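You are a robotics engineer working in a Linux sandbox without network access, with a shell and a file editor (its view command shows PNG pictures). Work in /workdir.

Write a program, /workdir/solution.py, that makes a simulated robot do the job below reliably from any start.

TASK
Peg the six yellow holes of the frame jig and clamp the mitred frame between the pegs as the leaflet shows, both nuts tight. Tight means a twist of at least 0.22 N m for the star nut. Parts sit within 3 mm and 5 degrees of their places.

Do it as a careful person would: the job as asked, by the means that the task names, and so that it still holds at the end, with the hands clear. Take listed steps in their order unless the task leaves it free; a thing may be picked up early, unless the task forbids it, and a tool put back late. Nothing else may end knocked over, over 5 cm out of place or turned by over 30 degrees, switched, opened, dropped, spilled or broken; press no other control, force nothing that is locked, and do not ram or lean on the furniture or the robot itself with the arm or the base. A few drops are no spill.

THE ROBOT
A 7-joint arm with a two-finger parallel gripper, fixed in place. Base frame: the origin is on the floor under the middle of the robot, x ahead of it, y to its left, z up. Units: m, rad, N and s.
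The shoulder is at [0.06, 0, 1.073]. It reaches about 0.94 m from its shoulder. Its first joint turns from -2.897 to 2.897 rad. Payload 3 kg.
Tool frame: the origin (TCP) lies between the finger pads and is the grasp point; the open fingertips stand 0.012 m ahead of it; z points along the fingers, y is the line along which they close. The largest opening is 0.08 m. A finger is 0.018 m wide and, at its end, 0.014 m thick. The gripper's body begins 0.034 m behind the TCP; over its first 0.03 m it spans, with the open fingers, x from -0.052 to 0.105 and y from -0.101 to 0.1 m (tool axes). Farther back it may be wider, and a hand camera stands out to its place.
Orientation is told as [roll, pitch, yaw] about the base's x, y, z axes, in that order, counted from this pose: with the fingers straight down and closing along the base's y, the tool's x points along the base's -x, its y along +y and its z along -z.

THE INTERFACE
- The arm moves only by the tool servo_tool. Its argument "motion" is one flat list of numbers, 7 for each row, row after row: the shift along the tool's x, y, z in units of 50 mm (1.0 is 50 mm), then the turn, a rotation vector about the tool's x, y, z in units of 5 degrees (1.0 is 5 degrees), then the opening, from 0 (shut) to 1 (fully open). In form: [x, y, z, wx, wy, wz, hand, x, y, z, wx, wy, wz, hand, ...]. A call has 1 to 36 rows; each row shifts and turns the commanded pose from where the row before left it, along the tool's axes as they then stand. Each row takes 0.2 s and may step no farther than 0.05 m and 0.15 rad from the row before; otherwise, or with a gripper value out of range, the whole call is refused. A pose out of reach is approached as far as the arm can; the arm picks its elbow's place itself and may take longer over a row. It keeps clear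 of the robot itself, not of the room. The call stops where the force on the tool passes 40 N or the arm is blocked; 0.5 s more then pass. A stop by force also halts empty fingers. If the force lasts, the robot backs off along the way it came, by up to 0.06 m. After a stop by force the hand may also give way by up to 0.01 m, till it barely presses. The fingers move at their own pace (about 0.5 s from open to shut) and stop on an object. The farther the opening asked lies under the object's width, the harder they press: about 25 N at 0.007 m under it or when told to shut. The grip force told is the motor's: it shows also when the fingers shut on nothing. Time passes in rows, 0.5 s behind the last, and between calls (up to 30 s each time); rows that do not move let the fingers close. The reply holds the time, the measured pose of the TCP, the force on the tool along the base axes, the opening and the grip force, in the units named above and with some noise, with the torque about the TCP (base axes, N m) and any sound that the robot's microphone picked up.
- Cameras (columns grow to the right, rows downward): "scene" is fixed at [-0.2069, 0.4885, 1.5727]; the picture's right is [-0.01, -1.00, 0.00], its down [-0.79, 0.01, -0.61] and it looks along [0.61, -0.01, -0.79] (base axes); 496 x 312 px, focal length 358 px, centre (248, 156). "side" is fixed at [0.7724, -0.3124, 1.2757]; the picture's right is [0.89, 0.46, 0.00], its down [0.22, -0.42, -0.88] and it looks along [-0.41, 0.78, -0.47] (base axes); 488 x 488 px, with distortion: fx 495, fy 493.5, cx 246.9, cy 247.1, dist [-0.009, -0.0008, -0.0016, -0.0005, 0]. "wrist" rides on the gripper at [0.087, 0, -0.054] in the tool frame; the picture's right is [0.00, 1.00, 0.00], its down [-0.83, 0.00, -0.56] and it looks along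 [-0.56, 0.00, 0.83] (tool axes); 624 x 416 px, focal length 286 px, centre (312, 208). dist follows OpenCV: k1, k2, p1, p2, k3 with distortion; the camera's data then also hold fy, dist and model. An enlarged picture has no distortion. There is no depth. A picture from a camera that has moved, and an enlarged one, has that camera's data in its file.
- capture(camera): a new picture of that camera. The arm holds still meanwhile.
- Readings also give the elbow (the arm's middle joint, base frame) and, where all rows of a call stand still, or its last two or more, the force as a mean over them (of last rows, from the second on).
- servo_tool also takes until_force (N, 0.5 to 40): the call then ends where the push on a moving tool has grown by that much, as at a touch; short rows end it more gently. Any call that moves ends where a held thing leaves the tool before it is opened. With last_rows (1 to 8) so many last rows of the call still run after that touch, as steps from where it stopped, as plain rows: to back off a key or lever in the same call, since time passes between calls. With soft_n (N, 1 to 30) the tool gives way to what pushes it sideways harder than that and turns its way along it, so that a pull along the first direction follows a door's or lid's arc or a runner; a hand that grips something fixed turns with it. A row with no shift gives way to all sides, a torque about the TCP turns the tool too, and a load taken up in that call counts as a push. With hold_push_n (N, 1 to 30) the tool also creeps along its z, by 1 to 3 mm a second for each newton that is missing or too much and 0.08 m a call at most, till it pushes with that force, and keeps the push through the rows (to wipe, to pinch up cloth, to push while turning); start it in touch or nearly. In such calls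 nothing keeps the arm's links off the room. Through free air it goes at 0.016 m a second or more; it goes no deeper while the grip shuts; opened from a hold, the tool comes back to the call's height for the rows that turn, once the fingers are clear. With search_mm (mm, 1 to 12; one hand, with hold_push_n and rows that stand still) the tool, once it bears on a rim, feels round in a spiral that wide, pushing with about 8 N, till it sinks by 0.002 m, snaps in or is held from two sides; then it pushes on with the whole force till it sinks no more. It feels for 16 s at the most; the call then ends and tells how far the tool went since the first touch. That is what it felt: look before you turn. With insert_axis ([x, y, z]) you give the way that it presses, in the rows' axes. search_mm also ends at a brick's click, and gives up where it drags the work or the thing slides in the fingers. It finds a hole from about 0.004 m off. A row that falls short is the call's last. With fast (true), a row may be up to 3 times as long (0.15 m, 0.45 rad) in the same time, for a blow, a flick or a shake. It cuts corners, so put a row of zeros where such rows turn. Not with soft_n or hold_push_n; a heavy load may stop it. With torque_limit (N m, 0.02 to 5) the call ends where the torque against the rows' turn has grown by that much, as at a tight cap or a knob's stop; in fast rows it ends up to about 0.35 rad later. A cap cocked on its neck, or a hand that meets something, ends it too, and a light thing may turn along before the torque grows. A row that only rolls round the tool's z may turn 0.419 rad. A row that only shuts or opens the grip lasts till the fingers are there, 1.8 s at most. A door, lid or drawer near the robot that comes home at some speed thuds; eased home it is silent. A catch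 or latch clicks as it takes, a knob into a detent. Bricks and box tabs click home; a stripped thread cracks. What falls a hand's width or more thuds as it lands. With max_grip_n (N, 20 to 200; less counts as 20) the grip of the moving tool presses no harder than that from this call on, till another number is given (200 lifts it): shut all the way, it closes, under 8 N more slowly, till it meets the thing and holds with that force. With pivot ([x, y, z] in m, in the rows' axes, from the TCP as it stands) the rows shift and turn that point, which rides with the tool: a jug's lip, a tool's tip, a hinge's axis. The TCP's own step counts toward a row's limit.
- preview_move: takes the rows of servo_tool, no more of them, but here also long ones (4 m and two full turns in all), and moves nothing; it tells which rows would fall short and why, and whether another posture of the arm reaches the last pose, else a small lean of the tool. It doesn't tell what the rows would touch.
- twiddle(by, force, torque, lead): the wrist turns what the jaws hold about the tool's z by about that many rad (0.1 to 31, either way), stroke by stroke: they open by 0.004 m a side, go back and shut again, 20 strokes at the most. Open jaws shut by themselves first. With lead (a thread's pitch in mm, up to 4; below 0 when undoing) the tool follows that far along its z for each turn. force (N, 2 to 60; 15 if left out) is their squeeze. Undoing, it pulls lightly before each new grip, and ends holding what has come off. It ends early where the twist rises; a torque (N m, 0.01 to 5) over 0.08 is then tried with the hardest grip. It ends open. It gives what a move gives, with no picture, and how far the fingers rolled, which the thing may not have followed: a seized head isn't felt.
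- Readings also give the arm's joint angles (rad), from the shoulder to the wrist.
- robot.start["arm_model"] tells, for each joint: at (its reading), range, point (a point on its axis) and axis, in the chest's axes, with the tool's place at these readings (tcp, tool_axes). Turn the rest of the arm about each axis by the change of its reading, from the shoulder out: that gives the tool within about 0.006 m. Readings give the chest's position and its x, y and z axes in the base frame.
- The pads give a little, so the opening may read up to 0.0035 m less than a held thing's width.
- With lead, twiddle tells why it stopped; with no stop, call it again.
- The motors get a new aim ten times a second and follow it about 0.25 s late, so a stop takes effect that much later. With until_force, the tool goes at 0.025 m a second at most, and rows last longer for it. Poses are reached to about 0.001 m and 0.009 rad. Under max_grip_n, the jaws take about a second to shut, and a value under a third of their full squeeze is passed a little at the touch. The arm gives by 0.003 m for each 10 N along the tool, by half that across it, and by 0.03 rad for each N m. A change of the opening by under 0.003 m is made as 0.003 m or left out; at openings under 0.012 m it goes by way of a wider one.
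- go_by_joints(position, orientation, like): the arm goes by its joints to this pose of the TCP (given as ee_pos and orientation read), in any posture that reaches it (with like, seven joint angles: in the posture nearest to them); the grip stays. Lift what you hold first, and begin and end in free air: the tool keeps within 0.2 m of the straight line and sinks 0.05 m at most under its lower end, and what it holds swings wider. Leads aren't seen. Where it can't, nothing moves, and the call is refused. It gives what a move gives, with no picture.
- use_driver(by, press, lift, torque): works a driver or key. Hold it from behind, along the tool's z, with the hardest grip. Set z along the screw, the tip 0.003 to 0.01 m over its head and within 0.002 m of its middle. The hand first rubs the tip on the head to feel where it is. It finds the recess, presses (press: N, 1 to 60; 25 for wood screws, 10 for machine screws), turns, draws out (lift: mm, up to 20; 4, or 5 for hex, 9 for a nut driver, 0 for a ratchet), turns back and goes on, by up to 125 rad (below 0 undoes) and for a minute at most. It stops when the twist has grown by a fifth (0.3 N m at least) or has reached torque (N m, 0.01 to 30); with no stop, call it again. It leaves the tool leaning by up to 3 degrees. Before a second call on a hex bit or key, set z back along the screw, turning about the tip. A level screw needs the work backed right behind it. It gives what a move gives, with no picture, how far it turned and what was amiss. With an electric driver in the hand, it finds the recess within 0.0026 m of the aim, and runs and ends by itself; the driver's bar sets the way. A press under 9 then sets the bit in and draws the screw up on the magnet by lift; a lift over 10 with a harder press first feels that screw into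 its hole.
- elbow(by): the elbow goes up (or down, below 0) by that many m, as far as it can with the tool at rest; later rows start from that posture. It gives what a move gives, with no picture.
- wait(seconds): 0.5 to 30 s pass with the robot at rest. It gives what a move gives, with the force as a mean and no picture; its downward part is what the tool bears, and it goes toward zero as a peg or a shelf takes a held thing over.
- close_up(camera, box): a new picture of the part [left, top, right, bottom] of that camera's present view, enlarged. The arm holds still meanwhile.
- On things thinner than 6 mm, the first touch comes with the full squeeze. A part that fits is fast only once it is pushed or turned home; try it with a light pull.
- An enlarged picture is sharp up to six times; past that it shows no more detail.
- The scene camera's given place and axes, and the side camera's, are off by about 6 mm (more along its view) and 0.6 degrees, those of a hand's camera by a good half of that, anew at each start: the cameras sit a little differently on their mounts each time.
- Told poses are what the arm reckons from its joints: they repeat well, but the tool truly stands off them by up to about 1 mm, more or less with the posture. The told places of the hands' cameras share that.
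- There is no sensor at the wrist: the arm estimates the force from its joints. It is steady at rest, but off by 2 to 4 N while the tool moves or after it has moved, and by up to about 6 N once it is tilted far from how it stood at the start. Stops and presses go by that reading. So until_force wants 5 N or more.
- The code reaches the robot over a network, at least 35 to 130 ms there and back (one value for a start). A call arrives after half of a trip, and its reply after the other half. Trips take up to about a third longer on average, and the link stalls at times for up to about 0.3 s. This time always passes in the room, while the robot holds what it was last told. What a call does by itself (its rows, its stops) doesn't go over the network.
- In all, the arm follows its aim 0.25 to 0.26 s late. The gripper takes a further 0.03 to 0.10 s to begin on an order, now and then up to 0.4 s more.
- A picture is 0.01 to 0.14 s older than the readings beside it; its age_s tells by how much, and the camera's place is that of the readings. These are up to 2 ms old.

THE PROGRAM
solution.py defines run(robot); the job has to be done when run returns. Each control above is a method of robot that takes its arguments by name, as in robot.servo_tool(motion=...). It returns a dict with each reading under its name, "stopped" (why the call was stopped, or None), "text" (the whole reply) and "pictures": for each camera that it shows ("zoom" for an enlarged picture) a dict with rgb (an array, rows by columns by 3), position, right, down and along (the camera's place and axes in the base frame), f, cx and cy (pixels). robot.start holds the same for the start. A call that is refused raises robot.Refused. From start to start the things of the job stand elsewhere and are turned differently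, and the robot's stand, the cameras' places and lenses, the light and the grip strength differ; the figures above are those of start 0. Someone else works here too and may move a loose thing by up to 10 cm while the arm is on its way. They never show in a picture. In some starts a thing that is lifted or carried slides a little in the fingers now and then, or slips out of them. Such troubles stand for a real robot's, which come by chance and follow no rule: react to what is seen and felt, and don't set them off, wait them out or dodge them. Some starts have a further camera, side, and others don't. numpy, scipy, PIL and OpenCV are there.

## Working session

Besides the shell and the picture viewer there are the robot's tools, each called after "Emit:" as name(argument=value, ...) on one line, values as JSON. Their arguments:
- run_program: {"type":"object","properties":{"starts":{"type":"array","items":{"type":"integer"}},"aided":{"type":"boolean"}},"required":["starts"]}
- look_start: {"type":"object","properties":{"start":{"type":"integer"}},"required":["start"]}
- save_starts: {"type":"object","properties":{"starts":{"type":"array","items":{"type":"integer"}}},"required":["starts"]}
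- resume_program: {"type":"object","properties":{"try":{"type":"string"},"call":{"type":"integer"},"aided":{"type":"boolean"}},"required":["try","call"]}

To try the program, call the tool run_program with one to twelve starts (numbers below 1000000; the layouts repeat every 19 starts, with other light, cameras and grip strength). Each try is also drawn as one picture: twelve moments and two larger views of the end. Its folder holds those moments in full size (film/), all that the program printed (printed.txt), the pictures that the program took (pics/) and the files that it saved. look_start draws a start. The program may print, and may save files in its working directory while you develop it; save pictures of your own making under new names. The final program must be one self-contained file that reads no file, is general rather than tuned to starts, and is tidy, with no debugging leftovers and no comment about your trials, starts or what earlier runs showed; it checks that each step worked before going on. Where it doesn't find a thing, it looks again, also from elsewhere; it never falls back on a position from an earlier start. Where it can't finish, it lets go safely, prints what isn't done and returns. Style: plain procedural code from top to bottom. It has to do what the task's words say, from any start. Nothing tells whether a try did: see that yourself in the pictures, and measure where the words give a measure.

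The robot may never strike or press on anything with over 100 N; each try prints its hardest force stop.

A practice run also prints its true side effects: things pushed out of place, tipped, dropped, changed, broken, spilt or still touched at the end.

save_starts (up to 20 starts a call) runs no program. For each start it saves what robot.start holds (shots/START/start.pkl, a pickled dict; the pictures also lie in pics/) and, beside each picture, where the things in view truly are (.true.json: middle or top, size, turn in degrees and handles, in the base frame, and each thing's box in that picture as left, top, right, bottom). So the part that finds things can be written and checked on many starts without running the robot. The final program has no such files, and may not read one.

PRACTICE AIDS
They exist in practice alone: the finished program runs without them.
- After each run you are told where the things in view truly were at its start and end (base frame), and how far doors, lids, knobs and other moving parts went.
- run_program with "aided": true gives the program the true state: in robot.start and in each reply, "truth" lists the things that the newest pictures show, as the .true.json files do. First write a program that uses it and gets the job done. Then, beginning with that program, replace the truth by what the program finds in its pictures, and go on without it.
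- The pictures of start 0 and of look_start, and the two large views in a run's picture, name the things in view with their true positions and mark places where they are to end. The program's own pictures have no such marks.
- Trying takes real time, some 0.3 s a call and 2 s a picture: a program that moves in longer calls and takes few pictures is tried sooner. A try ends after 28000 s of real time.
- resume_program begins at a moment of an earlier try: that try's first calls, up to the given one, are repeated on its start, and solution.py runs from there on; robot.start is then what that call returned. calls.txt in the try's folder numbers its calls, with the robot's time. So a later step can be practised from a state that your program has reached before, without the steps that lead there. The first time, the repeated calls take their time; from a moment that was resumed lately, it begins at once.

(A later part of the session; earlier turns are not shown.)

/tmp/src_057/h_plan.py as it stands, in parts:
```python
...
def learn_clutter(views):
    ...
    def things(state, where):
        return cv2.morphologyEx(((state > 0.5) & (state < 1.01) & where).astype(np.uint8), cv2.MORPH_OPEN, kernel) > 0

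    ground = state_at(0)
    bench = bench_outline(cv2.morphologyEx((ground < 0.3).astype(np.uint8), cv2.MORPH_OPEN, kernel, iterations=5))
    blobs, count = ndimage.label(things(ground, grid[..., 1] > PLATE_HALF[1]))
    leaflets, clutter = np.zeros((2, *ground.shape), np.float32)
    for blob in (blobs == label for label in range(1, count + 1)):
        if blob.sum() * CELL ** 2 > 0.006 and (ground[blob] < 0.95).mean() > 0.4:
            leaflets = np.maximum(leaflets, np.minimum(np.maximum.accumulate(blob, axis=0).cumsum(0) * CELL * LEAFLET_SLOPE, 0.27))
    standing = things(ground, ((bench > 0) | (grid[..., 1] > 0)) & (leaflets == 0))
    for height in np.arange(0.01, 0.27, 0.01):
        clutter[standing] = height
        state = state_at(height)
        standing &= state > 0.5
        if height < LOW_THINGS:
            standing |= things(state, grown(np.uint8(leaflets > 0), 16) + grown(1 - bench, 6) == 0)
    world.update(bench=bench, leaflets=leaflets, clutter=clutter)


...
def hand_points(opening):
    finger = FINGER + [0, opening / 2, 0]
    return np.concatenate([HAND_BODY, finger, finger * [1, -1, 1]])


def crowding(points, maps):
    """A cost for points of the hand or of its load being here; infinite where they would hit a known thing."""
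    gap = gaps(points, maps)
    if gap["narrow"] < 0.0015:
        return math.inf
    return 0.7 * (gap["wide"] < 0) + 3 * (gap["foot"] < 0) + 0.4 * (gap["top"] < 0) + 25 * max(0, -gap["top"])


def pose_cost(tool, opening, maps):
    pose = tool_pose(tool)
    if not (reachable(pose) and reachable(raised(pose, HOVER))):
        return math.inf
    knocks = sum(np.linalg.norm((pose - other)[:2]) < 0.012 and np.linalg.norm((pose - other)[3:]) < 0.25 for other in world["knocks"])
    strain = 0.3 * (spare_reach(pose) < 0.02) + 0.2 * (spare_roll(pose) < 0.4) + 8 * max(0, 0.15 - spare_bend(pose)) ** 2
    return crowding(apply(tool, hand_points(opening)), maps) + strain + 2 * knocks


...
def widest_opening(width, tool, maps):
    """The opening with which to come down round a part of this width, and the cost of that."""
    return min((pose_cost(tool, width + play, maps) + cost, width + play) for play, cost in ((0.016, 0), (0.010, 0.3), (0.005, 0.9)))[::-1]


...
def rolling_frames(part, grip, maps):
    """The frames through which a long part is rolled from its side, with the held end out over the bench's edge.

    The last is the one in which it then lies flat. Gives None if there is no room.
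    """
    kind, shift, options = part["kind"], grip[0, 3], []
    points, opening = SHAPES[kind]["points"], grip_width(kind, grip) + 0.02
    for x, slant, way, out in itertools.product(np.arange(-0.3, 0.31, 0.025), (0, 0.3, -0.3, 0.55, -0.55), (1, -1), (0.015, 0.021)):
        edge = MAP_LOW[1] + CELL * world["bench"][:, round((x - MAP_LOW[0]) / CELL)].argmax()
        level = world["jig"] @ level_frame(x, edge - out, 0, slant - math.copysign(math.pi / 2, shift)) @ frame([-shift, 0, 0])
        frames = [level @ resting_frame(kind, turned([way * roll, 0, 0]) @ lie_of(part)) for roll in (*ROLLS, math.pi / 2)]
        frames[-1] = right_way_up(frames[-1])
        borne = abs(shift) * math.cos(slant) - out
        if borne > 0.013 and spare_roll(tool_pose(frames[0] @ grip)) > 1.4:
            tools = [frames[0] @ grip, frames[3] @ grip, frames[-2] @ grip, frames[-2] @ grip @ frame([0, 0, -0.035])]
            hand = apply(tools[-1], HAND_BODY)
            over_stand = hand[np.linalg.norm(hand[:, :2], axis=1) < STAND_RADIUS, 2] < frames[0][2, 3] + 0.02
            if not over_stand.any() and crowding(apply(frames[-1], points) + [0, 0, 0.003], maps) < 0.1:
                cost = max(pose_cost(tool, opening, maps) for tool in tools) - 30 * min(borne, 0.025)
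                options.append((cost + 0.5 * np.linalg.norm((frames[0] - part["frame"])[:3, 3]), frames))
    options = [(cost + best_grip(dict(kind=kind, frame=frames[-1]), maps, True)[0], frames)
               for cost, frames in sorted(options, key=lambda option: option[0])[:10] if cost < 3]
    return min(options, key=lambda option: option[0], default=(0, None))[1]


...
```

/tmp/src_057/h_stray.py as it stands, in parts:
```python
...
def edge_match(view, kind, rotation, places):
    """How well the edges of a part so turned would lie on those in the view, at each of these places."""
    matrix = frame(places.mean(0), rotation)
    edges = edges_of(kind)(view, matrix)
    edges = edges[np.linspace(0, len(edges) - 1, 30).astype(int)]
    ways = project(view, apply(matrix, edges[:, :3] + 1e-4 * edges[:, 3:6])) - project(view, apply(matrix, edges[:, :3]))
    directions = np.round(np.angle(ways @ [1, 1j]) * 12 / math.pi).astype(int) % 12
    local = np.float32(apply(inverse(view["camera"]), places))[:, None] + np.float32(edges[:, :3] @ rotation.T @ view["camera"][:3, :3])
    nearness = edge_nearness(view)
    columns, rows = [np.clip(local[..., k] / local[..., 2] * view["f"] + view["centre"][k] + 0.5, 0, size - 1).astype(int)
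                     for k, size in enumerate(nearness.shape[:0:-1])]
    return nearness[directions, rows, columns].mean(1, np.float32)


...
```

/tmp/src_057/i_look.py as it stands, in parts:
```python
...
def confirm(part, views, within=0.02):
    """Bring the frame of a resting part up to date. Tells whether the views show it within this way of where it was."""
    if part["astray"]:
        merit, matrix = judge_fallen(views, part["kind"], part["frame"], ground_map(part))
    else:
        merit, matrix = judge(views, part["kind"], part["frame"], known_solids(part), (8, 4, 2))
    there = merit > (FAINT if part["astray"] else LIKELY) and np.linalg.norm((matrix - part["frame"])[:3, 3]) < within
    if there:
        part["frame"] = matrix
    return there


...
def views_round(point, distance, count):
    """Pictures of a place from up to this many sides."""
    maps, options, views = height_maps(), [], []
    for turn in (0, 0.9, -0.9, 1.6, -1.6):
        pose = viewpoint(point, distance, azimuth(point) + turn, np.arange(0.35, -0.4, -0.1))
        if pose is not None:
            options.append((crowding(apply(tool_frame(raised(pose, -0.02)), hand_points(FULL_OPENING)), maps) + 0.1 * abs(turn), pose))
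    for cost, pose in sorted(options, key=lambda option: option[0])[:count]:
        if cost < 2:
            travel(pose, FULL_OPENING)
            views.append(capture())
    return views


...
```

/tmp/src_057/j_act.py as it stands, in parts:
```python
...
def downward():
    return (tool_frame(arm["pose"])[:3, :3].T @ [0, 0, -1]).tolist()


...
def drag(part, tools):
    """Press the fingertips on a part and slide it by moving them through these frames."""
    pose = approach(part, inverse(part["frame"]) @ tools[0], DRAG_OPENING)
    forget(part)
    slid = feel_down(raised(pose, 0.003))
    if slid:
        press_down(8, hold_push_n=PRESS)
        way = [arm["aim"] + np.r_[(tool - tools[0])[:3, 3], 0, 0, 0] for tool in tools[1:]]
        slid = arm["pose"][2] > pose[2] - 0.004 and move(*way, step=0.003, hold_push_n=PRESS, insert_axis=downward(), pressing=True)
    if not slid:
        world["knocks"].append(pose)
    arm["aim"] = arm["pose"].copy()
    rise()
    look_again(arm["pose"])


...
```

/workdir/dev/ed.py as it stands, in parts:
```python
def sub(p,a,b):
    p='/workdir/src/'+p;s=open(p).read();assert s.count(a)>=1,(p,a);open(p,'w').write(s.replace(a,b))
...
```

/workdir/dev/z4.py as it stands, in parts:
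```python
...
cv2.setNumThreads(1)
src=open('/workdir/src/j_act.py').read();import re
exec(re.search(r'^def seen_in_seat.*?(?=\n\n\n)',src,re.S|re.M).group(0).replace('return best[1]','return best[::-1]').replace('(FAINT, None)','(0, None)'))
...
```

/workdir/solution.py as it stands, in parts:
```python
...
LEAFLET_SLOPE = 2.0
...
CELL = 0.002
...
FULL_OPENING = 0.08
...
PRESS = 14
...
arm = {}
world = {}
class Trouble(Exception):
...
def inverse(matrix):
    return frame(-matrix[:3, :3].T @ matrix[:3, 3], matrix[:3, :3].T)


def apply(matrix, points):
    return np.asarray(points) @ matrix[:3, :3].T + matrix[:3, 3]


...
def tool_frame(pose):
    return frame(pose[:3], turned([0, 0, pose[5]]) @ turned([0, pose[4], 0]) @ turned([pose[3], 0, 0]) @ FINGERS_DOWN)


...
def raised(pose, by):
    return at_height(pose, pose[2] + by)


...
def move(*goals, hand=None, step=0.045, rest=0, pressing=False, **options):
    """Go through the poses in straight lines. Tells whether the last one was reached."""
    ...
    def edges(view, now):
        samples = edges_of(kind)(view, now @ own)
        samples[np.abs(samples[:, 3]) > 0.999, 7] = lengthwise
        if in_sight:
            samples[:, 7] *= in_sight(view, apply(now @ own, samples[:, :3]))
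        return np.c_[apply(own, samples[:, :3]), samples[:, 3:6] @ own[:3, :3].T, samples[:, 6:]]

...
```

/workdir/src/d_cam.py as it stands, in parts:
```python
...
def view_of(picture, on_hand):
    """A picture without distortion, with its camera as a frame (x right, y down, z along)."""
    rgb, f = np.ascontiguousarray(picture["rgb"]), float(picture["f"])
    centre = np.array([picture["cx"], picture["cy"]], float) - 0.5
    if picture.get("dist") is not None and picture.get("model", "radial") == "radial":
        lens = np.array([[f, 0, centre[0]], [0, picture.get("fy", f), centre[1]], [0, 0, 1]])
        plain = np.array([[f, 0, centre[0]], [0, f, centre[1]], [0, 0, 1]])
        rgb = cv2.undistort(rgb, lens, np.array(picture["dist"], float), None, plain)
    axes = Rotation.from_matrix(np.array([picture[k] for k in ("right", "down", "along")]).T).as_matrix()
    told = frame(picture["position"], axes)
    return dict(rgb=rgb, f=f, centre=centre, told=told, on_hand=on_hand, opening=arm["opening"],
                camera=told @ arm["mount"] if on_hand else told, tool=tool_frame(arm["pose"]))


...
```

```bash
cd /workdir && cat > /tmp/tidy.py <<'EOF'
exec(open('dev/ed.py').read())
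sub('h_plan.py','''        if blob.sum() * CELL ** 2 > 0.006 and (ground[blob] < 0.95).mean() > 0.4:
            leaflets = np.maximum(leaflets, np.minimum(np.maximum.accumulate(blob, axis=0).cumsum(0) * CELL * LEAFLET_SLOPE, 0.27))
''','''        if blob.sum() * CELL ** 2 > 0.006 and (ground[blob] < 0.95).mean() > 0.4:
            behind_foot = np.maximum.accumulate(blob, axis=0).cumsum(0) * CELL
            leaflets = np.maximum(leaflets, np.minimum(behind_foot * LEAFLET_SLOPE, 0.27))
''')
sub('h_plan.py','''    knocks = sum(np.linalg.norm((pose - other)[:2]) < 0.012 and np.linalg.norm((pose - other)[3:]) < 0.25 for other in world["knocks"])
''','''    knocks = sum(np.linalg.norm((pose - other)[:2]) < 0.012 and np.linalg.norm((pose - other)[3:]) < 0.25
                 for other in world["knocks"])
''')
sub('h_plan.py','''    return min((pose_cost(tool, width + play, maps) + cost, width + play) for play, cost in ((0.016, 0), (0.010, 0.3), (0.005, 0.9)))[::-1]
''','''    plays = (0.016, 0), (0.010, 0.3), (0.005, 0.9)
    return min((pose_cost(tool, width + play, maps) + cost, width + play) for play, cost in plays)[::-1]
''')
sub('h_plan.py','''    for x, slant, way, out in itertools.product(np.arange(-0.3, 0.31, 0.025), (0, 0.3, -0.3, 0.55, -0.55), (1, -1), (0.015, 0.021)):
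''','''    for x, slant, way, out in itertools.product(np.arange(-0.3, 0.31, 0.025), (0, 0.3, -0.3, 0.55, -0.55), (1, -1),
                                                (0.015, 0.021)):
''')
sub('h_stray.py','''    local = np.float32(apply(inverse(view["camera"]), places))[:, None] + np.float32(edges[:, :3] @ rotation.T @ view["camera"][:3, :3])
''','''    offsets = np.float32(edges[:, :3] @ rotation.T @ view["camera"][:3, :3])
    local = np.float32(apply(inverse(view["camera"]), places))[:, None] + offsets
''')
sub('i_look.py','''            options.append((crowding(apply(tool_frame(raised(pose, -0.02)), hand_points(FULL_OPENING)), maps) + 0.1 * abs(turn), pose))
''','''            hand = apply(tool_frame(raised(pose, -0.02)), hand_points(FULL_OPENING))
            options.append((crowding(hand, maps) + 0.1 * abs(turn), pose))
''')
sub('j_act.py','''        slid = arm["pose"][2] > pose[2] - 0.004 and move(*way, step=0.003, hold_push_n=PRESS, insert_axis=downward(), pressing=True)
''','''        on_top = arm["pose"][2] > pose[2] - 0.004
        slid = on_top and move(*way, step=0.003, hold_push_n=PRESS, insert_axis=downward(), pressing=True)
''')
sub('i_look.py','''way of where it was."""
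    if part["astray"]:''','''way of where it was."""
    if not views:
        return False
    if part["astray"]:''')
EOF
python /tmp/tidy.py && ./build.sh final && python - <<'EOF'
L=open('/workdir/solution.py').read().split('\n')
for i,l in enumerate(L):
    if l.startswith(('def ','class ','# ------')) :
        j=i
        n=0
        while L[j-1-n]=='' : n+=1
        if n!=2 and not L[i-1].startswith('#') and not (n==1 and L[i-2].startswith('#')): print(i+1,n,l[:60])
print(max(map(len,L)))
EOF
grep -n "^#\| # " solution.py | cut -c1-150 | wc -l; python -m pyflakes solution.py 2>&1 | head
```

```text
2118 solution.py
130
33
python3.13: No module named pyflakes
```

```bash
cd /workdir && rm -rf /tmp/src_058 && cp -r src /tmp/src_058 && df -h /workdir | tail -1 && free -m | head -2
```

```text
/dev/vda        252G   24G   59G  29% /
               total        used        free      shared  buff/cache   available
Mem:            3984         398        2300          13        1546        3586
```

Emit:
run_program(starts=[1000,1001,1002,1003,1004,1005,1006,1007,1008,1009])

```text
start 1000: the program ran to its end; ended at 729 s after 255 calls; force stops 0; side effects: none; picture: runs/058_start1000/film.png
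truly, at the start (base frame, m): locating peg middle [0.191, 0.523, 0.772], turned -45.0 degrees; locating peg middle [0.225, 0.557, 0.772], turned -45.0 degrees; locating peg middle [0.259, 0.591, 0.772], turned -45.0 degrees; locating peg middle [0.293, 0.625, 0.772], turned -45.0 degrees; locating peg middle [0.327, 0.659, 0.772], turned -45.0 degrees; locating peg middle [0.361, 0.693, 0.772], turned -45.0 degrees; long mitred tube middle [0.273, 0.775, 0.75], turned -103.0 degrees; long mitred tube middle [0.428, 0.704, 0.75], turned -52.0 degrees; short mitred tube middle [0.136, 0.616, 0.75], turned 46.0 degrees; short mitred tube middle [0.095, 0.645, 0.75], turned 43.0 degrees; clamp bridge middle [0.563, 0.287, 0.748], turned 37.0 degrees; clamp bridge middle [0.349, 0.297, 0.748], turned -154.0 degrees; star nut middle [0.625, 0.445, 0.751], turned -50.0 degrees; star nut middle [0.629, 0.348, 0.751], turned 152.0 degrees
truly, at the end (base frame, m): locating peg middle [0.446, 0.573, 0.788], turned -44.0 degrees; locating peg middle [0.375, 0.573, 0.788], turned -46.0 degrees; locating peg middle [0.339, 0.467, 0.788], turned -44.0 degrees; locating peg middle [0.481, 0.396, 0.788], turned -45.0 degrees; locating peg middle [0.41, 0.396, 0.788], turned -44.0 degrees; locating peg middle [0.516, 0.502, 0.788], turned -45.0 degrees; long mitred tube middle [0.465, 0.521, 0.79], turned 135.0 degrees; long mitred tube middle [0.39, 0.448, 0.79], turned -45.0 degrees; short mitred tube middle [0.481, 0.43, 0.79], turned 45.0 degrees; short mitred tube middle [0.373, 0.54, 0.79], turned -135.0 degrees; clamp bridge middle [0.399, 0.513, 0.808], turned 135.0 degrees; clamp bridge middle [0.455, 0.456, 0.808], turned 135.0 degrees; star nut middle [0.456, 0.456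, 0.827], turned -91.0 degrees; star nut middle [0.4, 0.513, 0.827], turned 87.0 degrees; leaflet middle [0.709, 0.691, 0.873], turned -41.0 degrees; pointed upright middle [0.624, 0.186, 0.752], turned -45.0 degrees
truly, parts that move: left fixture clamp lever turns from 0 (shut) to 98 (open) degrees: 98 at the start, 98 to 98 on the way, 98 at the end; left fixture clamp plunger slides from -1 (shut) to 14 (open) mm: 12.1 at the start, 12.1 to 12.1 on the way, 12.1 at the end
The frame is clamped in the jig and both nuts are tight.

start 1001: the program ran to its end; ended at 800 s after 321 calls; force stops 0; side effects: none; picture: runs/058_start1001/film.png
truly, at the start (base frame, m): locating peg middle [0.191, 0.453, 0.772], turned -45.0 degrees; locating peg middle [0.225, 0.486, 0.772], turned -45.0 degrees; locating peg middle [0.259, 0.52, 0.772], turned -45.0 degrees; locating peg middle [0.293, 0.554, 0.772], turned -45.0 degrees; locating peg middle [0.327, 0.588, 0.772], turned -45.0 degrees; locating peg middle [0.361, 0.622, 0.772], turned -45.0 degrees; long mitred tube middle [0.344, 0.697, 0.75], turned 42.0 degrees; long mitred tube middle [0.294, 0.748, 0.75], turned 42.0 degrees; short mitred tube middle [0.185, 0.577, 0.75], turned 64.0 degrees; short mitred tube middle [0.095, 0.572, 0.75], turned 42.0 degrees; clamp bridge middle [0.561, 0.205, 0.748], turned -147.0 degrees; clamp bridge middle [0.676, 0.386, 0.748], turned -152.0 degrees; star nut middle [0.598, 0.305, 0.751], turned -72.0 degrees; star nut middle [0.643, 0.231, 0.751], turned -39.0 degrees
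truly, at the end (base frame, m): locating peg middle [0.516, 0.432, 0.788], turned -45.0 degrees; locating peg middle [0.375, 0.502, 0.788], turned -42.0 degrees; locating peg middle [0.481, 0.325, 0.788], turned -44.0 degrees; locating peg middle [0.446, 0.502, 0.788], turned -45.0 degrees; locating peg middle [0.339, 0.396, 0.788], turned -43.0 degrees; locating peg middle [0.41, 0.325, 0.788], turned -45.0 degrees; long mitred tube middle [0.39, 0.377, 0.79], turned -45.0 degrees; long mitred tube middle [0.464, 0.451, 0.79], turned 136.0 degrees; short mitred tube middle [0.373, 0.468, 0.79], turned 46.0 degrees; short mitred tube middle [0.482, 0.359, 0.79], turned 46.0 degrees; clamp bridge middle [0.455, 0.385, 0.808], turned -45.0 degrees; clamp bridge middle [0.399, 0.442, 0.808], turned 135.0 degrees; star nut middle [0.4, 0.442, 0.827], turned -90.0 degrees; star nut middle [0.456, 0.385, 0.827], turned -93.0 degrees; leaflet middle [0.606, 0.744, 0.873], turned -44.0 degrees; pointed upright middle [0.624, 0.115, 0.752], turned -45.0 degrees
truly, parts that move: left fixture clamp lever turns from 0 (shut) to 98 (open) degrees: 98 at the start, 98 to 98 on the way, 98 at the end; left fixture clamp plunger slides from -1 (shut) to 14 (open) mm: 12.1 at the start, 12.1 to 12.1 on the way, 12.1 at the end
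Trying again: the peg slipped out of the fingers.
Trying again: the short tube slipped out of the fingers.
Trying again: the short tube slipped out of the fingers.
The frame is clamped in the jig and both nuts are tight.

start 1002: the program ran to its end; ended at 833 s after 329 calls; force stops 0; side effects: none; picture: runs/058_start1002/film.png
truly, at the start (base frame, m): locating peg middle [0.405, 0.085, 0.772], turned -90.0 degrees; locating peg middle [0.453, 0.085, 0.772], turned -90.0 degrees; locating peg middle [0.501, 0.085, 0.772], turned -90.0 degrees; locating peg middle [0.549, 0.085, 0.772], turned -90.0 degrees; locating peg middle [0.597, 0.085, 0.772], turned -90.0 degrees; locating peg middle [0.645, 0.085, 0.772], turned -90.0 degrees; long mitred tube middle [0.636, 0.132, 0.75], turned 0.0 degrees; long mitred tube middle [0.597, 0.183, 0.75], turned -4.0 degrees; short mitred tube middle [0.403, -0.003, 0.75], turned -126.0 degrees; short mitred tube middle [0.445, 0.178, 0.75], turned -88.0 degrees; clamp bridge middle [0.454, -0.338, 0.748], turned -10.0 degrees; clamp bridge middle [0.685, -0.288, 0.748], turned 18.0 degrees; star nut middle [0.513, -0.302, 0.751], turned -81.0 degrees; star nut middle [0.603, -0.35, 0.751], turned -112.0 degrees
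truly, at the end (base frame, m): locating peg middle [0.52, -0.21, 0.788], turned -90.0 degrees; locating peg middle [0.47, -0.16, 0.788], turned -89.0 degrees; locating peg middle [0.62, -0.16, 0.788], turned -90.0 degrees; locating peg middle [0.62, -0.06, 0.788], turned -89.0 degrees; locating peg middle [0.47, -0.06, 0.788], turned -90.0 degrees; locating peg middle [0.57, -0.01, 0.788], turned -89.0 degrees; long mitred tube middle [0.597, -0.108, 0.79], turned 91.0 degrees; long mitred tube middle [0.492, -0.11, 0.79], turned -90.0 degrees; short mitred tube middle [0.546, -0.187, 0.79], turned 0.0 degrees; short mitred tube middle [0.543, -0.032, 0.79], turned 180.0 degrees; clamp bridge middle [0.545, -0.07, 0.808], turned 90.0 degrees; clamp bridge middle [0.545, -0.15, 0.808], turned 90.0 degrees; star nut middle [0.545, -0.07, 0.827], turned -133.0 degrees; star nut middle [0.545, -0.15, 0.827], turned -136.0 degrees; leaflet middle [0.878, -0.028, 0.873], turned -88.0 degrees
truly, parts that move: left fixture clamp lever turns from 0 (shut) to 98 (open) degrees: 98 at the start, 98 to 98 on the way, 98 at the end; left fixture clamp plunger slides from -1 (shut) to 14 (open) mm: 12.1 at the start, 12.1 to 12.1 on the way, 12.1 at the end
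Trying again: the fingers did not close on the bridge.
The frame is clamped in the jig and both nuts are tight.

start 1003: the program ran to its end; ended at 804 s after 298 calls; force stops 0; side effects: none; picture: runs/058_start1003/film.png
truly, at the start (base frame, m): locating peg middle [0.156, 0.417, 0.772], turned -45.0 degrees; locating peg middle [0.19, 0.451, 0.772], turned -45.0 degrees; locating peg middle [0.223, 0.485, 0.772], turned -45.0 degrees; locating peg middle [0.257, 0.519, 0.772], turned -45.0 degrees; locating peg middle [0.291, 0.553, 0.772], turned -45.0 degrees; locating peg middle [0.325, 0.587, 0.772], turned -45.0 degrees; long mitred tube middle [0.243, 0.574, 0.75], turned 48.0 degrees; long mitred tube middle [0.183, 0.654, 0.75], turned -126.0 degrees; short mitred tube middle [0.267, 0.322, 0.75], turned -34.0 degrees; short mitred tube middle [0.369, 0.699, 0.75], turned 157.0 degrees; clamp bridge middle [0.393, 0.151, 0.748], turned 45.0 degrees; clamp bridge middle [0.724, 0.234, 0.748], turned -137.0 degrees; star nut middle [0.474, 0.214, 0.751], turned -139.0 degrees; star nut middle [0.572, 0.242, 0.751], turned -171.0 degrees; pointed upright middle [0.589, 0.08, 0.752], turned -45.0 degrees; left fixture clamp lever middle [0.676, -0.047, 0.892], turned to 98.0 degrees (shut 0.0, open 98.0)
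truly, at the end (base frame, m): locating peg middle [0.481, 0.396, 0.788], turned -45.0 degrees; locating peg middle [0.304, 0.36, 0.788], turned -45.0 degrees; locating peg middle [0.375, 0.29, 0.788], turned -44.0 degrees; locating peg middle [0.339, 0.467, 0.788], turned -44.0 degrees; locating peg middle [0.41, 0.467, 0.788], turned -44.0 degrees; locating peg middle [0.446, 0.29, 0.788], turned -45.0 degrees; long mitred tube middle [0.429, 0.416, 0.79], turned 135.0 degrees; long mitred tube middle [0.355, 0.341, 0.79], turned -45.0 degrees; short mitred tube middle [0.446, 0.324, 0.79], turned 45.0 degrees; short mitred tube middle [0.337, 0.433, 0.79], turned -135.0 degrees; clamp bridge middle [0.421, 0.349, 0.808], turned 135.0 degrees; clamp bridge middle [0.365, 0.406, 0.808], turned -45.0 degrees; star nut middle [0.421, 0.35, 0.827], turned 151.0 degrees; star nut middle [0.364, 0.407, 0.827], turned 154.0 degrees; leaflet middle [0.634, 0.528, 0.873], turned -44.0 degrees; pointed upright middle [0.589, 0.08, 0.752], turned -45.0 degrees
truly, parts that move: left fixture clamp lever turns from 0 (shut) to 98 (open) degrees: 98 at the start, 98 to 98 on the way, 98 at the end; left fixture clamp plunger slides from -1 (shut) to 14 (open) mm: 12.1 at the start, 12.1 to 12.1 on the way, 12.1 at the end
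Trying again: the short tube slipped out of the fingers.
The frame is clamped in the jig and both nuts are tight.

start 1004: the program ran to its end; ended at 762 s after 284 calls; force stops 0; side effects: none; picture: runs/058_start1004/film.png
truly, at the start (base frame, m): locating peg middle [0.156, 0.488, 0.772], turned -45.0 degrees; locating peg middle [0.19, 0.522, 0.772], turned -45.0 degrees; locating peg middle [0.223, 0.556, 0.772], turned -45.0 degrees; locating peg middle [0.257, 0.59, 0.772], turned -45.0 degrees; locating peg middle [0.291, 0.624, 0.772], turned -45.0 degrees; locating peg middle [0.325, 0.658, 0.772], turned -45.0 degrees; long mitred tube middle [0.269, 0.67, 0.75], turned 48.0 degrees; long mitred tube middle [0.23, 0.767, 0.75], turned -133.0 degrees; short mitred tube middle [0.126, 0.54, 0.75], turned 48.0 degrees; short mitred tube middle [0.125, 0.635, 0.75], turned -154.0 degrees; clamp bridge middle [0.302, 0.314, 0.748], turned -117.0 degrees; clamp bridge middle [0.454, 0.207, 0.748], turned -96.0 degrees; star nut middle [0.566, 0.312, 0.751], turned -46.0 degrees; star nut middle [0.654, 0.382, 0.751], turned -124.0 degrees; grill rod middle [0.053, 0.654, 0.76], turned 45.0 degrees; grill rod middle [0.025, 0.682, 0.76], turned 45.0 degrees
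truly, at the end (base frame, m): locating peg middle [0.339, 0.538, 0.788], turned -45.0 degrees; locating peg middle [0.41, 0.538, 0.788], turned -45.0 degrees; locating peg middle [0.445, 0.361, 0.788], turned -45.0 degrees; locating peg middle [0.481, 0.467, 0.788], turned -45.0 degrees; locating peg middle [0.375, 0.361, 0.788], turned -37.0 degrees; locating peg middle [0.304, 0.431, 0.788], turned -45.0 degrees; long mitred tube middle [0.355, 0.412, 0.79], turned -45.0 degrees; long mitred tube middle [0.428, 0.487, 0.79], turned 135.0 degrees; short mitred tube middle [0.447, 0.395, 0.79], turned 46.0 degrees; short mitred tube middle [0.336, 0.503, 0.79], turned -136.0 degrees; clamp bridge middle [0.42, 0.421, 0.808], turned -45.0 degrees; clamp bridge middle [0.364, 0.477, 0.808], turned -45.0 degrees; star nut middle [0.421, 0.421, 0.827], turned -88.0 degrees; star nut middle [0.364, 0.477, 0.827], turned -162.0 degrees; leaflet middle [0.55, 0.697, 0.873], turned -41.0 degrees; pointed upright middle [0.589, 0.15, 0.752], turned -45.0 degrees
truly, parts that move: left fixture clamp lever turns from 0 (shut) to 98 (open) degrees: 98 at the start, 98 to 98 on the way, 98 at the end; left fixture clamp plunger slides from -1 (shut) to 14 (open) mm: 12.1 at the start, 12.1 to 12.1 on the way, 12.1 at the end
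The frame is clamped in the jig and both nuts are tight.

start 1005: the program ran to its end; ended at 3546 s after 1801 calls; force stops 0; side effects: none; picture: runs/058_start1005/film.png
truly, at the start (base frame, m): locating peg middle [0.262, 0.453, 0.772], turned -45.0 degrees; locating peg middle [0.296, 0.486, 0.772], turned -45.0 degrees; locating peg middle [0.33, 0.52, 0.772], turned -45.0 degrees; locating peg middle [0.363, 0.554, 0.772], turned -45.0 degrees; locating peg middle [0.397, 0.588, 0.772], turned -45.0 degrees; locating peg middle [0.431, 0.622, 0.772], turned -45.0 degrees; long mitred tube middle [0.703, 0.432, 0.75], turned 92.0 degrees; long mitred tube middle [0.346, 0.644, 0.75], turned -122.0 degrees; short mitred tube middle [0.6, 0.582, 0.75], turned 124.0 degrees; short mitred tube middle [0.175, 0.536, 0.75], turned 46.0 degrees; clamp bridge middle [0.323, 0.372, 0.748], turned 98.0 degrees; clamp bridge middle [0.576, 0.203, 0.748], turned -164.0 degrees; star nut middle [0.632, 0.26, 0.751], turned 174.0 degrees; star nut middle [0.723, 0.295, 0.751], turned -62.0 degrees; left fixture clamp lever middle [0.782, -0.011, 0.892], turned to 98.0 degrees (shut 0.0, open 98.0); pointed upright middle [0.695, 0.115, 0.752], turned -45.0 degrees
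truly, at the end (base frame, m): locating peg middle [0.587, 0.431, 0.788], turned -45.0 degrees; locating peg middle [0.41, 0.396, 0.788], turned -45.0 degrees; locating peg middle [0.481, 0.325, 0.788], turned -45.0 degrees; locating peg middle [0.552, 0.325, 0.788], turned -45.0 degrees; locating peg middle [0.516, 0.502, 0.788], turned -44.0 degrees; locating peg middle [0.445, 0.502, 0.788], turned -45.0 degrees; long mitred tube middle [0.536, 0.451, 0.79], turned 135.0 degrees; long mitred tube middle [0.461, 0.376, 0.79], turned -45.0 degrees; short mitred tube middle [0.444, 0.469, 0.79], turned -135.0 degrees; short mitred tube middle [0.553, 0.358, 0.79], turned 45.0 degrees; clamp bridge middle [0.47, 0.442, 0.808], turned 135.0 degrees; clamp bridge middle [0.526, 0.386, 0.808], turned 135.0 degrees; star nut middle [0.562, 1.004, 0.757], turned 5.0 degrees; star nut middle [0.47, 0.442, 0.827], turned -90.0 degrees; leaflet middle [0.682, 0.727, 0.873], turned -48.0 degrees; pointed upright middle [0.695, 0.115, 0.752], turned -45.0 degrees
truly, parts that move: left fixture clamp lever turns from 0 (shut) to 98 (open) degrees: 98 at the start, 98 to 98 on the way, 98 at the end; left fixture clamp plunger slides from -1 (shut) to 14 (open) mm: 12.1 at the start, 12.1 to 12.1 on the way, 12.1 at the end
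Trying again: the nut slipped out of the fingers.
Trying again: a nut is missing.
Trying again: a nut is missing.
Trying again: a nut is missing.
Trying again: a nut is missing.
Trying again: a nut is missing.
Trying again: a nut is missing.
Trying again: a nut is missing.
Trying again: a nut is missing.
Trying again: a nut is missing.
Trying again: a nut is missing.
Not done: 1 of 2 nuts are seen in place.

start 1006: the program ran to its end; ended at 793 s after 296 calls; force stops 0; side effects: none; picture: runs/058_start1006/film.png
truly, at the start (base frame, m): locating peg middle [0.505, 0.235, 0.772], turned -90.0 degrees; locating peg middle [0.553, 0.235, 0.772], turned -90.0 degrees; locating peg middle [0.601, 0.235, 0.772], turned -90.0 degrees; locating peg middle [0.649, 0.235, 0.772], turned -90.0 degrees; locating peg middle [0.697, 0.235, 0.772], turned -90.0 degrees; locating peg middle [0.745, 0.235, 0.772], turned -90.0 degrees; long mitred tube middle [0.73, 0.281, 0.75], turned 1.0 degrees; long mitred tube middle [0.731, 0.339, 0.75], turned -11.0 degrees; short mitred tube middle [0.445, 0.301, 0.75], turned 96.0 degrees; short mitred tube middle [0.564, 0.309, 0.75], turned 1.0 degrees; clamp bridge middle [0.513, 0.061, 0.748], turned -21.0 degrees; clamp bridge middle [0.577, -0.212, 0.748], turned -55.0 degrees; star nut middle [0.692, -0.174, 0.751], turned 73.0 degrees; star nut middle [0.71, -0.26, 0.751], turned 8.0 degrees
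truly, at the end (base frame, m): locating peg middle [0.72, -0.01, 0.788], turned -91.0 degrees; locating peg middle [0.57, 0.09, 0.788], turned -90.0 degrees; locating peg middle [0.62, -0.06, 0.788], turned -90.0 degrees; locating peg middle [0.67, 0.14, 0.788], turned -90.0 degrees; locating peg middle [0.72, 0.09, 0.788], turned -90.0 degrees; locating peg middle [0.57, -0.01, 0.788], turned -90.0 degrees; long mitred tube middle [0.698, 0.041, 0.79], turned 90.0 degrees; long mitred tube middle [0.592, 0.04, 0.79], turned -90.0 degrees; short mitred tube middle [0.645, 0.118, 0.79], turned 180.0 degrees; short mitred tube middle [0.645, -0.037, 0.79], turned 0.0 degrees; clamp bridge middle [0.645, 0.0, 0.808], turned -90.0 degrees; clamp bridge middle [0.644, 0.081, 0.808], turned -90.0 degrees; star nut middle [0.645, 0.08, 0.827], turned 42.0 degrees; star nut middle [0.645, 0.0, 0.827], turned -20.0 degrees; leaflet middle [0.947, 0.121, 0.873], turned -94.0 degrees
truly, parts that move: left fixture clamp lever turns from 0 (shut) to 98 (open) degrees: 98 at the start, 98 to 98 on the way, 98 at the end; left fixture clamp plunger slides from -1 (shut) to 14 (open) mm: 12.1 at the start, 12.1 to 12.1 on the way, 12.1 at the end
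Trying again: the long tube slipped out of the fingers.
The frame is clamped in the jig and both nuts are tight.

start 1007: the program ran to its end; ended at 691 s after 258 calls; force stops 0; side effects: none; picture: runs/058_start1007/film.png
truly, at the start (base frame, m): locating peg middle [0.226, 0.488, 0.772], turned -45.0 degrees; locating peg middle [0.26, 0.522, 0.772], turned -45.0 degrees; locating peg middle [0.294, 0.556, 0.772], turned -45.0 degrees; locating peg middle [0.328, 0.59, 0.772], turned -45.0 degrees; locating peg middle [0.362, 0.624, 0.772], turned -45.0 degrees; locating peg middle [0.396, 0.658, 0.772], turned -45.0 degrees; long mitred tube middle [0.461, 0.684, 0.75], turned 133.0 degrees; long mitred tube middle [0.321, 0.763, 0.75], turned 36.0 degrees; short mitred tube middle [0.259, 0.613, 0.75], turned 46.0 degrees; short mitred tube middle [0.165, 0.628, 0.75], turned 51.0 degrees; clamp bridge middle [0.504, 0.245, 0.748], turned -119.0 degrees; clamp bridge middle [0.577, 0.161, 0.748], turned -21.0 degrees; star nut middle [0.633, 0.364, 0.751], turned -34.0 degrees; star nut middle [0.695, 0.306, 0.751], turned -74.0 degrees; left fixture clamp lever middle [0.747, 0.024, 0.892], turned to 98.0 degrees (shut 0.0, open 98.0)
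truly, at the end (base frame, m): locating peg middle [0.516, 0.361, 0.788], turned -45.0 degrees; locating peg middle [0.41, 0.538, 0.788], turned -46.0 degrees; locating peg middle [0.481, 0.537, 0.788], turned -45.0 degrees; locating peg middle [0.375, 0.431, 0.788], turned -45.0 degrees; locating peg middle [0.445, 0.361, 0.788], turned -45.0 degrees; locating peg middle [0.552, 0.467, 0.788], turned -45.0 degrees; long mitred tube middle [0.5, 0.486, 0.79], turned 135.0 degrees; long mitred tube middle [0.426, 0.412, 0.79], turned -45.0 degrees; short mitred tube middle [0.518, 0.395, 0.79], turned 45.0 degrees; short mitred tube middle [0.409, 0.505, 0.79], turned -135.0 degrees; clamp bridge middle [0.492, 0.421, 0.808], turned -45.0 degrees; clamp bridge middle [0.434, 0.477, 0.808], turned -45.0 degrees; star nut middle [0.491, 0.421, 0.827], turned -36.0 degrees; star nut middle [0.435, 0.477, 0.827], turned -93.0 degrees; leaflet middle [0.672, 0.722, 0.873], turned -49.0 degrees; pointed upright middle [0.659, 0.15, 0.752], turned -45.0 degrees
truly, parts that move: left fixture clamp lever turns from 0 (shut) to 98 (open) degrees: 98 at the start, 98 to 98 on the way, 98 at the end; welding arm turns from 0 (shut) to 50 (open) degrees: 0 at the start, 0 to 0 on the way, 0 at the end; left fixture clamp plunger slides from -1 (shut) to 14 (open) mm: 12.1 at the start, 12.1 to 12.1 on the way, 12.1 at the end
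The frame is clamped in the jig and both nuts are tight.

start 1008: the program ran to its end; ended at 718 s after 263 calls; force stops 0; side effects: none; picture: runs/058_start1008/film.png
truly, at the start (base frame, m): locating peg middle [0.262, 0.382, 0.772], turned -45.0 degrees; locating peg middle [0.296, 0.416, 0.772], turned -45.0 degrees; locating peg middle [0.33, 0.45, 0.772], turned -45.0 degrees; locating peg middle [0.363, 0.484, 0.772], turned -45.0 degrees; locating peg middle [0.397, 0.518, 0.772], turned -45.0 degrees; locating peg middle [0.431, 0.552, 0.772], turned -45.0 degrees; long mitred tube middle [0.363, 0.566, 0.75], turned 46.0 degrees; long mitred tube middle [0.307, 0.606, 0.75], turned -151.0 degrees; short mitred tube middle [0.231, 0.445, 0.75], turned 52.0 degrees; short mitred tube middle [0.168, 0.475, 0.75], turned -127.0 degrees; clamp bridge middle [0.628, 0.485, 0.748], turned -170.0 degrees; clamp bridge middle [0.452, 0.155, 0.748], turned 30.0 degrees; star nut middle [0.564, 0.177, 0.751], turned -161.0 degrees; star nut middle [0.747, 0.25, 0.751], turned -10.0 degrees; grill rod middle [0.159, 0.548, 0.76], turned 45.0 degrees; grill rod middle [0.131, 0.576, 0.76], turned 45.0 degrees
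truly, at the end (base frame, m): locating peg middle [0.587, 0.361, 0.788], turned -45.0 degrees; locating peg middle [0.552, 0.254, 0.788], turned -45.0 degrees; locating peg middle [0.445, 0.432, 0.788], turned -44.0 degrees; locating peg middle [0.516, 0.432, 0.788], turned -45.0 degrees; locating peg middle [0.41, 0.325, 0.788], turned -45.0 degrees; locating peg middle [0.481, 0.254, 0.788], turned -44.0 degrees; long mitred tube middle [0.536, 0.38, 0.79], turned 135.0 degrees; long mitred tube middle [0.461, 0.306, 0.79], turned -45.0 degrees; short mitred tube middle [0.552, 0.288, 0.79], turned 46.0 degrees; short mitred tube middle [0.444, 0.398, 0.79], turned -135.0 degrees; clamp bridge middle [0.469, 0.371, 0.808], turned 135.0 degrees; clamp bridge middle [0.526, 0.315, 0.808], turned 135.0 degrees; star nut middle [0.527, 0.315, 0.827], turned 162.0 degrees; star nut middle [0.47, 0.371, 0.827], turned -29.0 degrees; leaflet middle [0.752, 0.584, 0.873], turned -44.0 degrees
truly, parts that move: left fixture clamp lever turns from 0 (shut) to 98 (open) degrees: 98 at the start, 98 to 98 on the way, 98 at the end; left fixture clamp plunger slides from -1 (shut) to 14 (open) mm: 12.1 at the start, 12.1 to 12.1 on the way, 12.1 at the end
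Trying again: the long tube is not where it was.
The frame is clamped in the jig and both nuts are tight.

start 1009: the program ran to its end; ended at 996 s after 414 calls; force stops 0; side effects: none; picture: runs/058_start1009/film.png
truly, at the start (base frame, m): locating peg middle [0.262, 0.523, 0.772], turned -45.0 degrees; locating peg middle [0.296, 0.557, 0.772], turned -45.0 degrees; locating peg middle [0.33, 0.591, 0.772], turned -45.0 degrees; locating peg middle [0.363, 0.625, 0.772], turned -45.0 degrees; locating peg middle [0.397, 0.659, 0.772], turned -45.0 degrees; locating peg middle [0.431, 0.693, 0.772], turned -45.0 degrees; long mitred tube middle [0.355, 0.688, 0.75], turned 46.0 degrees; long mitred tube middle [0.298, 0.714, 0.75], turned 30.0 degrees; short mitred tube middle [0.372, 0.358, 0.75], turned 160.0 degrees; short mitred tube middle [0.202, 0.612, 0.75], turned 107.0 degrees; clamp bridge middle [0.69, 0.478, 0.748], turned -42.0 degrees; clamp bridge middle [0.648, 0.566, 0.748], turned 35.0 degrees; star nut middle [0.596, 0.331, 0.751], turned -62.0 degrees; star nut middle [0.664, 0.252, 0.751], turned -58.0 degrees
truly, at the end (base frame, m): locating peg middle [0.516, 0.573, 0.788], turned -41.0 degrees; locating peg middle [0.481, 0.396, 0.788], turned -45.0 degrees; locating peg middle [0.41, 0.467, 0.788], turned -45.0 degrees; locating peg middle [0.587, 0.502, 0.788], turned -36.0 degrees; locating peg middle [0.445, 0.573, 0.788], turned -45.0 degrees; locating peg middle [0.552, 0.396, 0.788], turned 157.0 degrees; long mitred tube middle [0.536, 0.521, 0.79], turned 135.0 degrees; long mitred tube middle [0.461, 0.447, 0.79], turned -45.0 degrees; short mitred tube middle [0.444, 0.54, 0.79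], turned -135.0 degrees; short mitred tube middle [0.554, 0.43, 0.79], turned 44.0 degrees; clamp bridge middle [0.526, 0.456, 0.808], turned -45.0 degrees; clamp bridge middle [0.47, 0.513, 0.808], turned 135.0 degrees; star nut middle [0.47, 0.513, 0.827], turned -76.0 degrees; star nut middle [0.527, 0.456, 0.827], turned -85.0 degrees; leaflet middle [0.714, 0.746, 0.873], turned -52.0 degrees; pointed upright middle [0.695, 0.186, 0.752], turned -45.0 degrees
truly, parts that move: left fixture clamp lever turns from 0 (shut) to 98 (open) degrees: 98 at the start, 98 to 98 on the way, 98 at the end; left fixture clamp plunger slides from -1 (shut) to 14 (open) mm: 12.1 at the start, 12.1 to 12.1 on the way, 12.1 at the end
Trying again: the peg slipped out of the fingers.
Trying again: the peg is not where it was.
The frame is clamped in the jig and both nuts are tight.
```

```bash
cd /workdir && grep -n -i "left the tool\|leaves\|thud\|slip" runs/058_start1005/calls.txt | head -5 | cut -c1-250; sed -n 1,3p runs/058_start1005/calls.txt | cut -c1-250; awk 'NR>=225 && NR<=256' runs/058_start1005/calls.txt | cut -c1-170
```

```text
1 2.6 s servo_tool
2 2.7 s capture
3 4.7 s servo_tool
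225 336.8 s capture
226 340.4 s servo_tool
227 340.4 s capture
228 342.9 s servo_tool
229 343.0 s capture
230 343.8 s servo_tool
231 346.4 s servo_tool
232 347.3 s servo_tool
233 348.5 s servo_tool
234 349.8 s elbow
235 352.0 s servo_tool
236 352.0 s capture
237 352.8 s servo_tool
238 355.2 s servo_tool
239 418.4 s twiddle
240 481.2 s twiddle
241 518.5 s twiddle
242 519.3 s servo_tool
243 520.5 s servo_tool
244 524.6 s servo_tool
245 524.7 s capture
246 525.5 s servo_tool
247 528.0 s servo_tool
248 529.5 s servo_tool
249 530.7 s servo_tool
250 532.2 s servo_tool
251 533.2 s servo_tool
252 534.3 s servo_tool
253 536.9 s servo_tool
254 537.0 s capture
255 539.2 s servo_tool
256 539.2 s capture
```

View /workdir/runs/058_start1005/film.png

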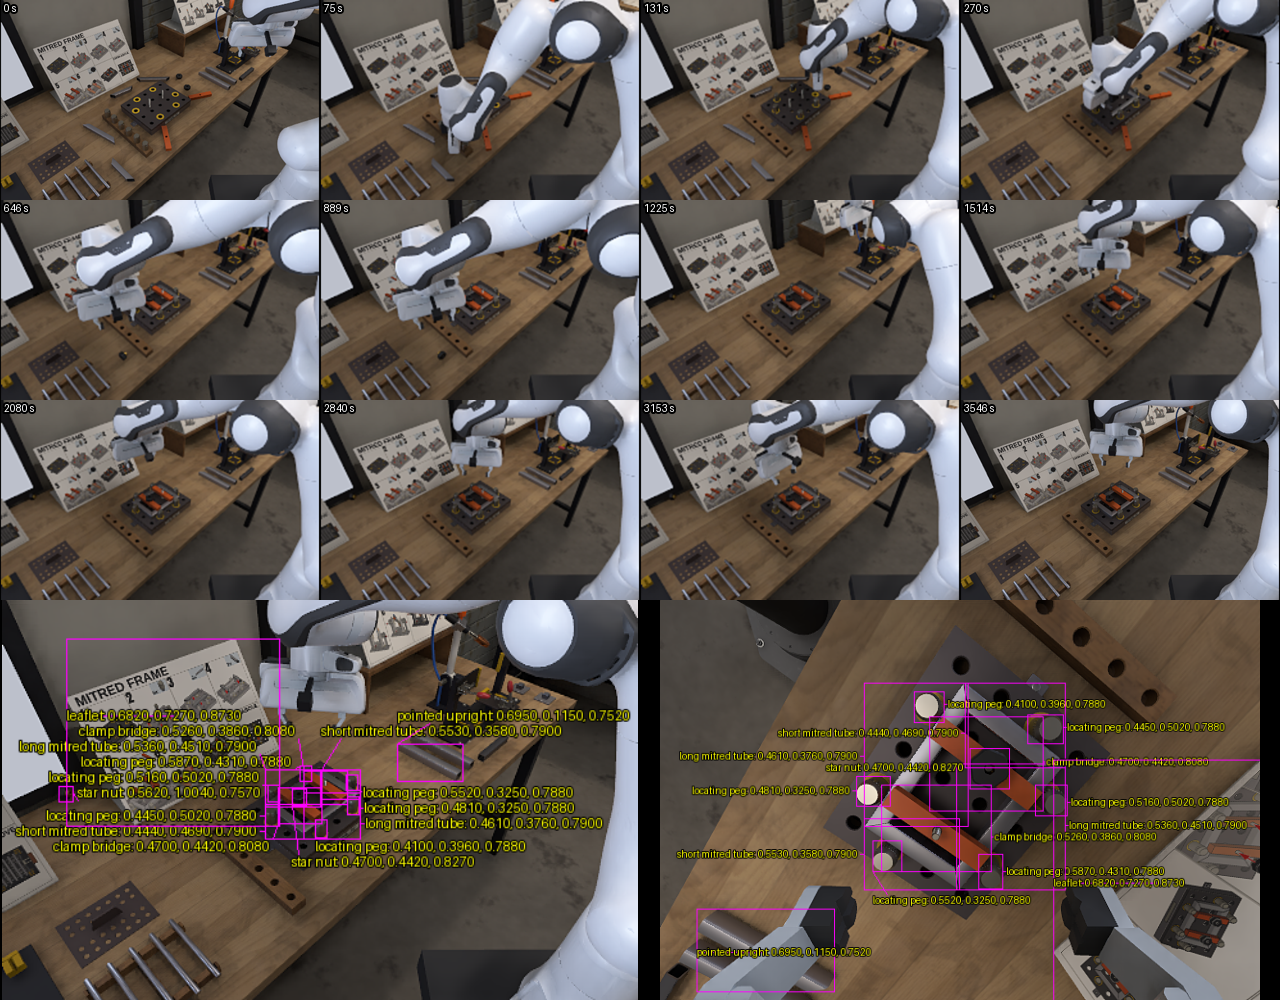

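```bash
cd /workdir/runs/058_start1005 && ls film; ls pics | wc -l; ls pics | sed -n '1,3p;100,104p'; python - <<'EOF'
import cv2,glob,numpy as np
fs=sorted(glob.glob('film/*.png'))
ims=[cv2.imread(f) for f in fs[4:7]]
print(ims[0].shape)
h,w=ims[0].shape[:2]
out=np.hstack([cv2.resize(i[int(h*.45):int(h*.95),int(w*.1):int(w*.6)],None,fx=420/(w*.5),fy=420/(w*.5),interpolation=cv2.INTER_CUBIC) for i in ims])
cv2.imwrite('/tmp/a.png',out)
EOF
awk 'NR>=256 && NR<=470' calls.txt | grep capture | awk '{printf "%s@%s ",$1,$2}'
```

```text
00_0s.png
01_75s.png
02_131s.png
03_270s.png
04_646s.png
05_889s.png
06_1225s.png
07_1514s.png
08_2080s.png
09_2840s.png
10_3153s.png
11_3546s.png
1552
000_scene.json
000_scene.png
000_side.json
1045_wrist.png
1047_wrist.json
1047_wrist.png
1049_wrist.json
1049_wrist.png
(400, 640, 3)
256@539.2 258@542.9 260@547.9 262@550.0 264@551.7 266@553.4 268@555.6 270@557.9 272@559.6 275@562.1 277@565.2 279@570.6 281@577.7 283@579.9 285@583.6 287@588.5 289@594.3 291@605.4 293@607.6 295@611.3 297@614.5 304@629.4 311@639.8 313@642.0 315@645.7 317@650.2 320@653.5 322@655.4 325@657.9 327@660.2 329@662.4 331@664.1 333@665.8 335@668.9 337@674.2 339@680.1 345@689.7 352@702.2 354@704.5 356@708.1 358@712.2 364@721.0 371@732.1 373@734.4 375@738.0 377@742.5 379@744.6 381@746.3 383@748.0 385@750.2 387@752.7 389@754.4 391@756.0 393@759.1 395@764.4 397@770.3 399@772.6 401@776.2 403@781.1 405@786.9 407@799.6 414@809.5 421@820.1 423@822.3 425@826.0 427@830.5 430@833.4 432@835.1 435@838.0 437@840.2 439@842.5 441@844.9 443@847.4 445@850.5 447@855.8 449@861.2 455@870.0 462@882.4 464@885.4 466@889.1 468@893.1 470@895.0 
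```

View /tmp/a.png

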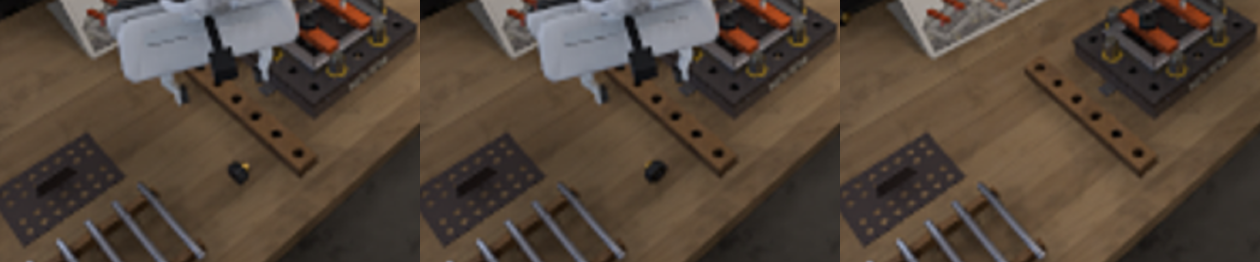

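```bash
cd /workdir/runs/058_start1005 && cat pics/1047_wrist.json | head -c 500; python - <<'EOF'
import cv2,glob,numpy as np,json,re
T={int(l.split()[0]):float(l.split()[1]) for l in open('calls.txt')}
ims=[]
for f in sorted(glob.glob('pics/*_wrist.json'),key=lambda s:int(re.findall(r'\d+',s)[0])):
    n=int(re.findall(r'\d+',f)[0])
    if not 254<=n<=640: continue
    c=json.load(open(f));im=cv2.imread(f[:-4]+'png')
    R=np.array([c['right'],c['down'],c['along']]);o=np.array(c['position'])
    g=np.dstack(np.meshgrid(np.linspace(-.11,.11,126),np.linspace(.11,-.11,126)))
    P=np.dstack([0.225+(g[...,0]+g[...,1])*.7071,0.535+(-g[...,0]+g[...,1])*.7071,np.full(g.shape[:2],0.755)])
    L=(P-o)@R.T;uv=(L[...,:2]/L[...,2:]*c['f']+[c['cx'],c['cy']]).astype(np.float32)
    u=uv[63,63]
    if not(10<u[0]<614 and 10<u[1]<406) or L[63,63,2]<0: continue
    t=cv2.remap(im,uv,None,cv2.INTER_LINEAR);t=(255*(t/255)**.7).astype(np.uint8)
    cv2.putText(t,f'{n} {T.get(n,0):.0f}',(1,10),0,0.36,(0,255,255));ims.append(t)
print(len(ims))
ims=ims[:70]
while len(ims)%10: ims.append(ims[0]*0)
cv2.imwrite('/tmp/a.png',np.vstack([np.hstack(ims[i:i+10]) for i in range(0,len(ims),10)]))
EOF
```

```text
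{"position": [0.3369, 0.4765, 1.0202], "right": [0.2156, 0.9765, -0.0029], "down": [0.8813, -0.1933, 0.4312], "along": [0.4205, -0.0955, -0.9022], "f": 286.2, "cx": 312.0, "cy": 208.0, "age_s": 0.1}74
```

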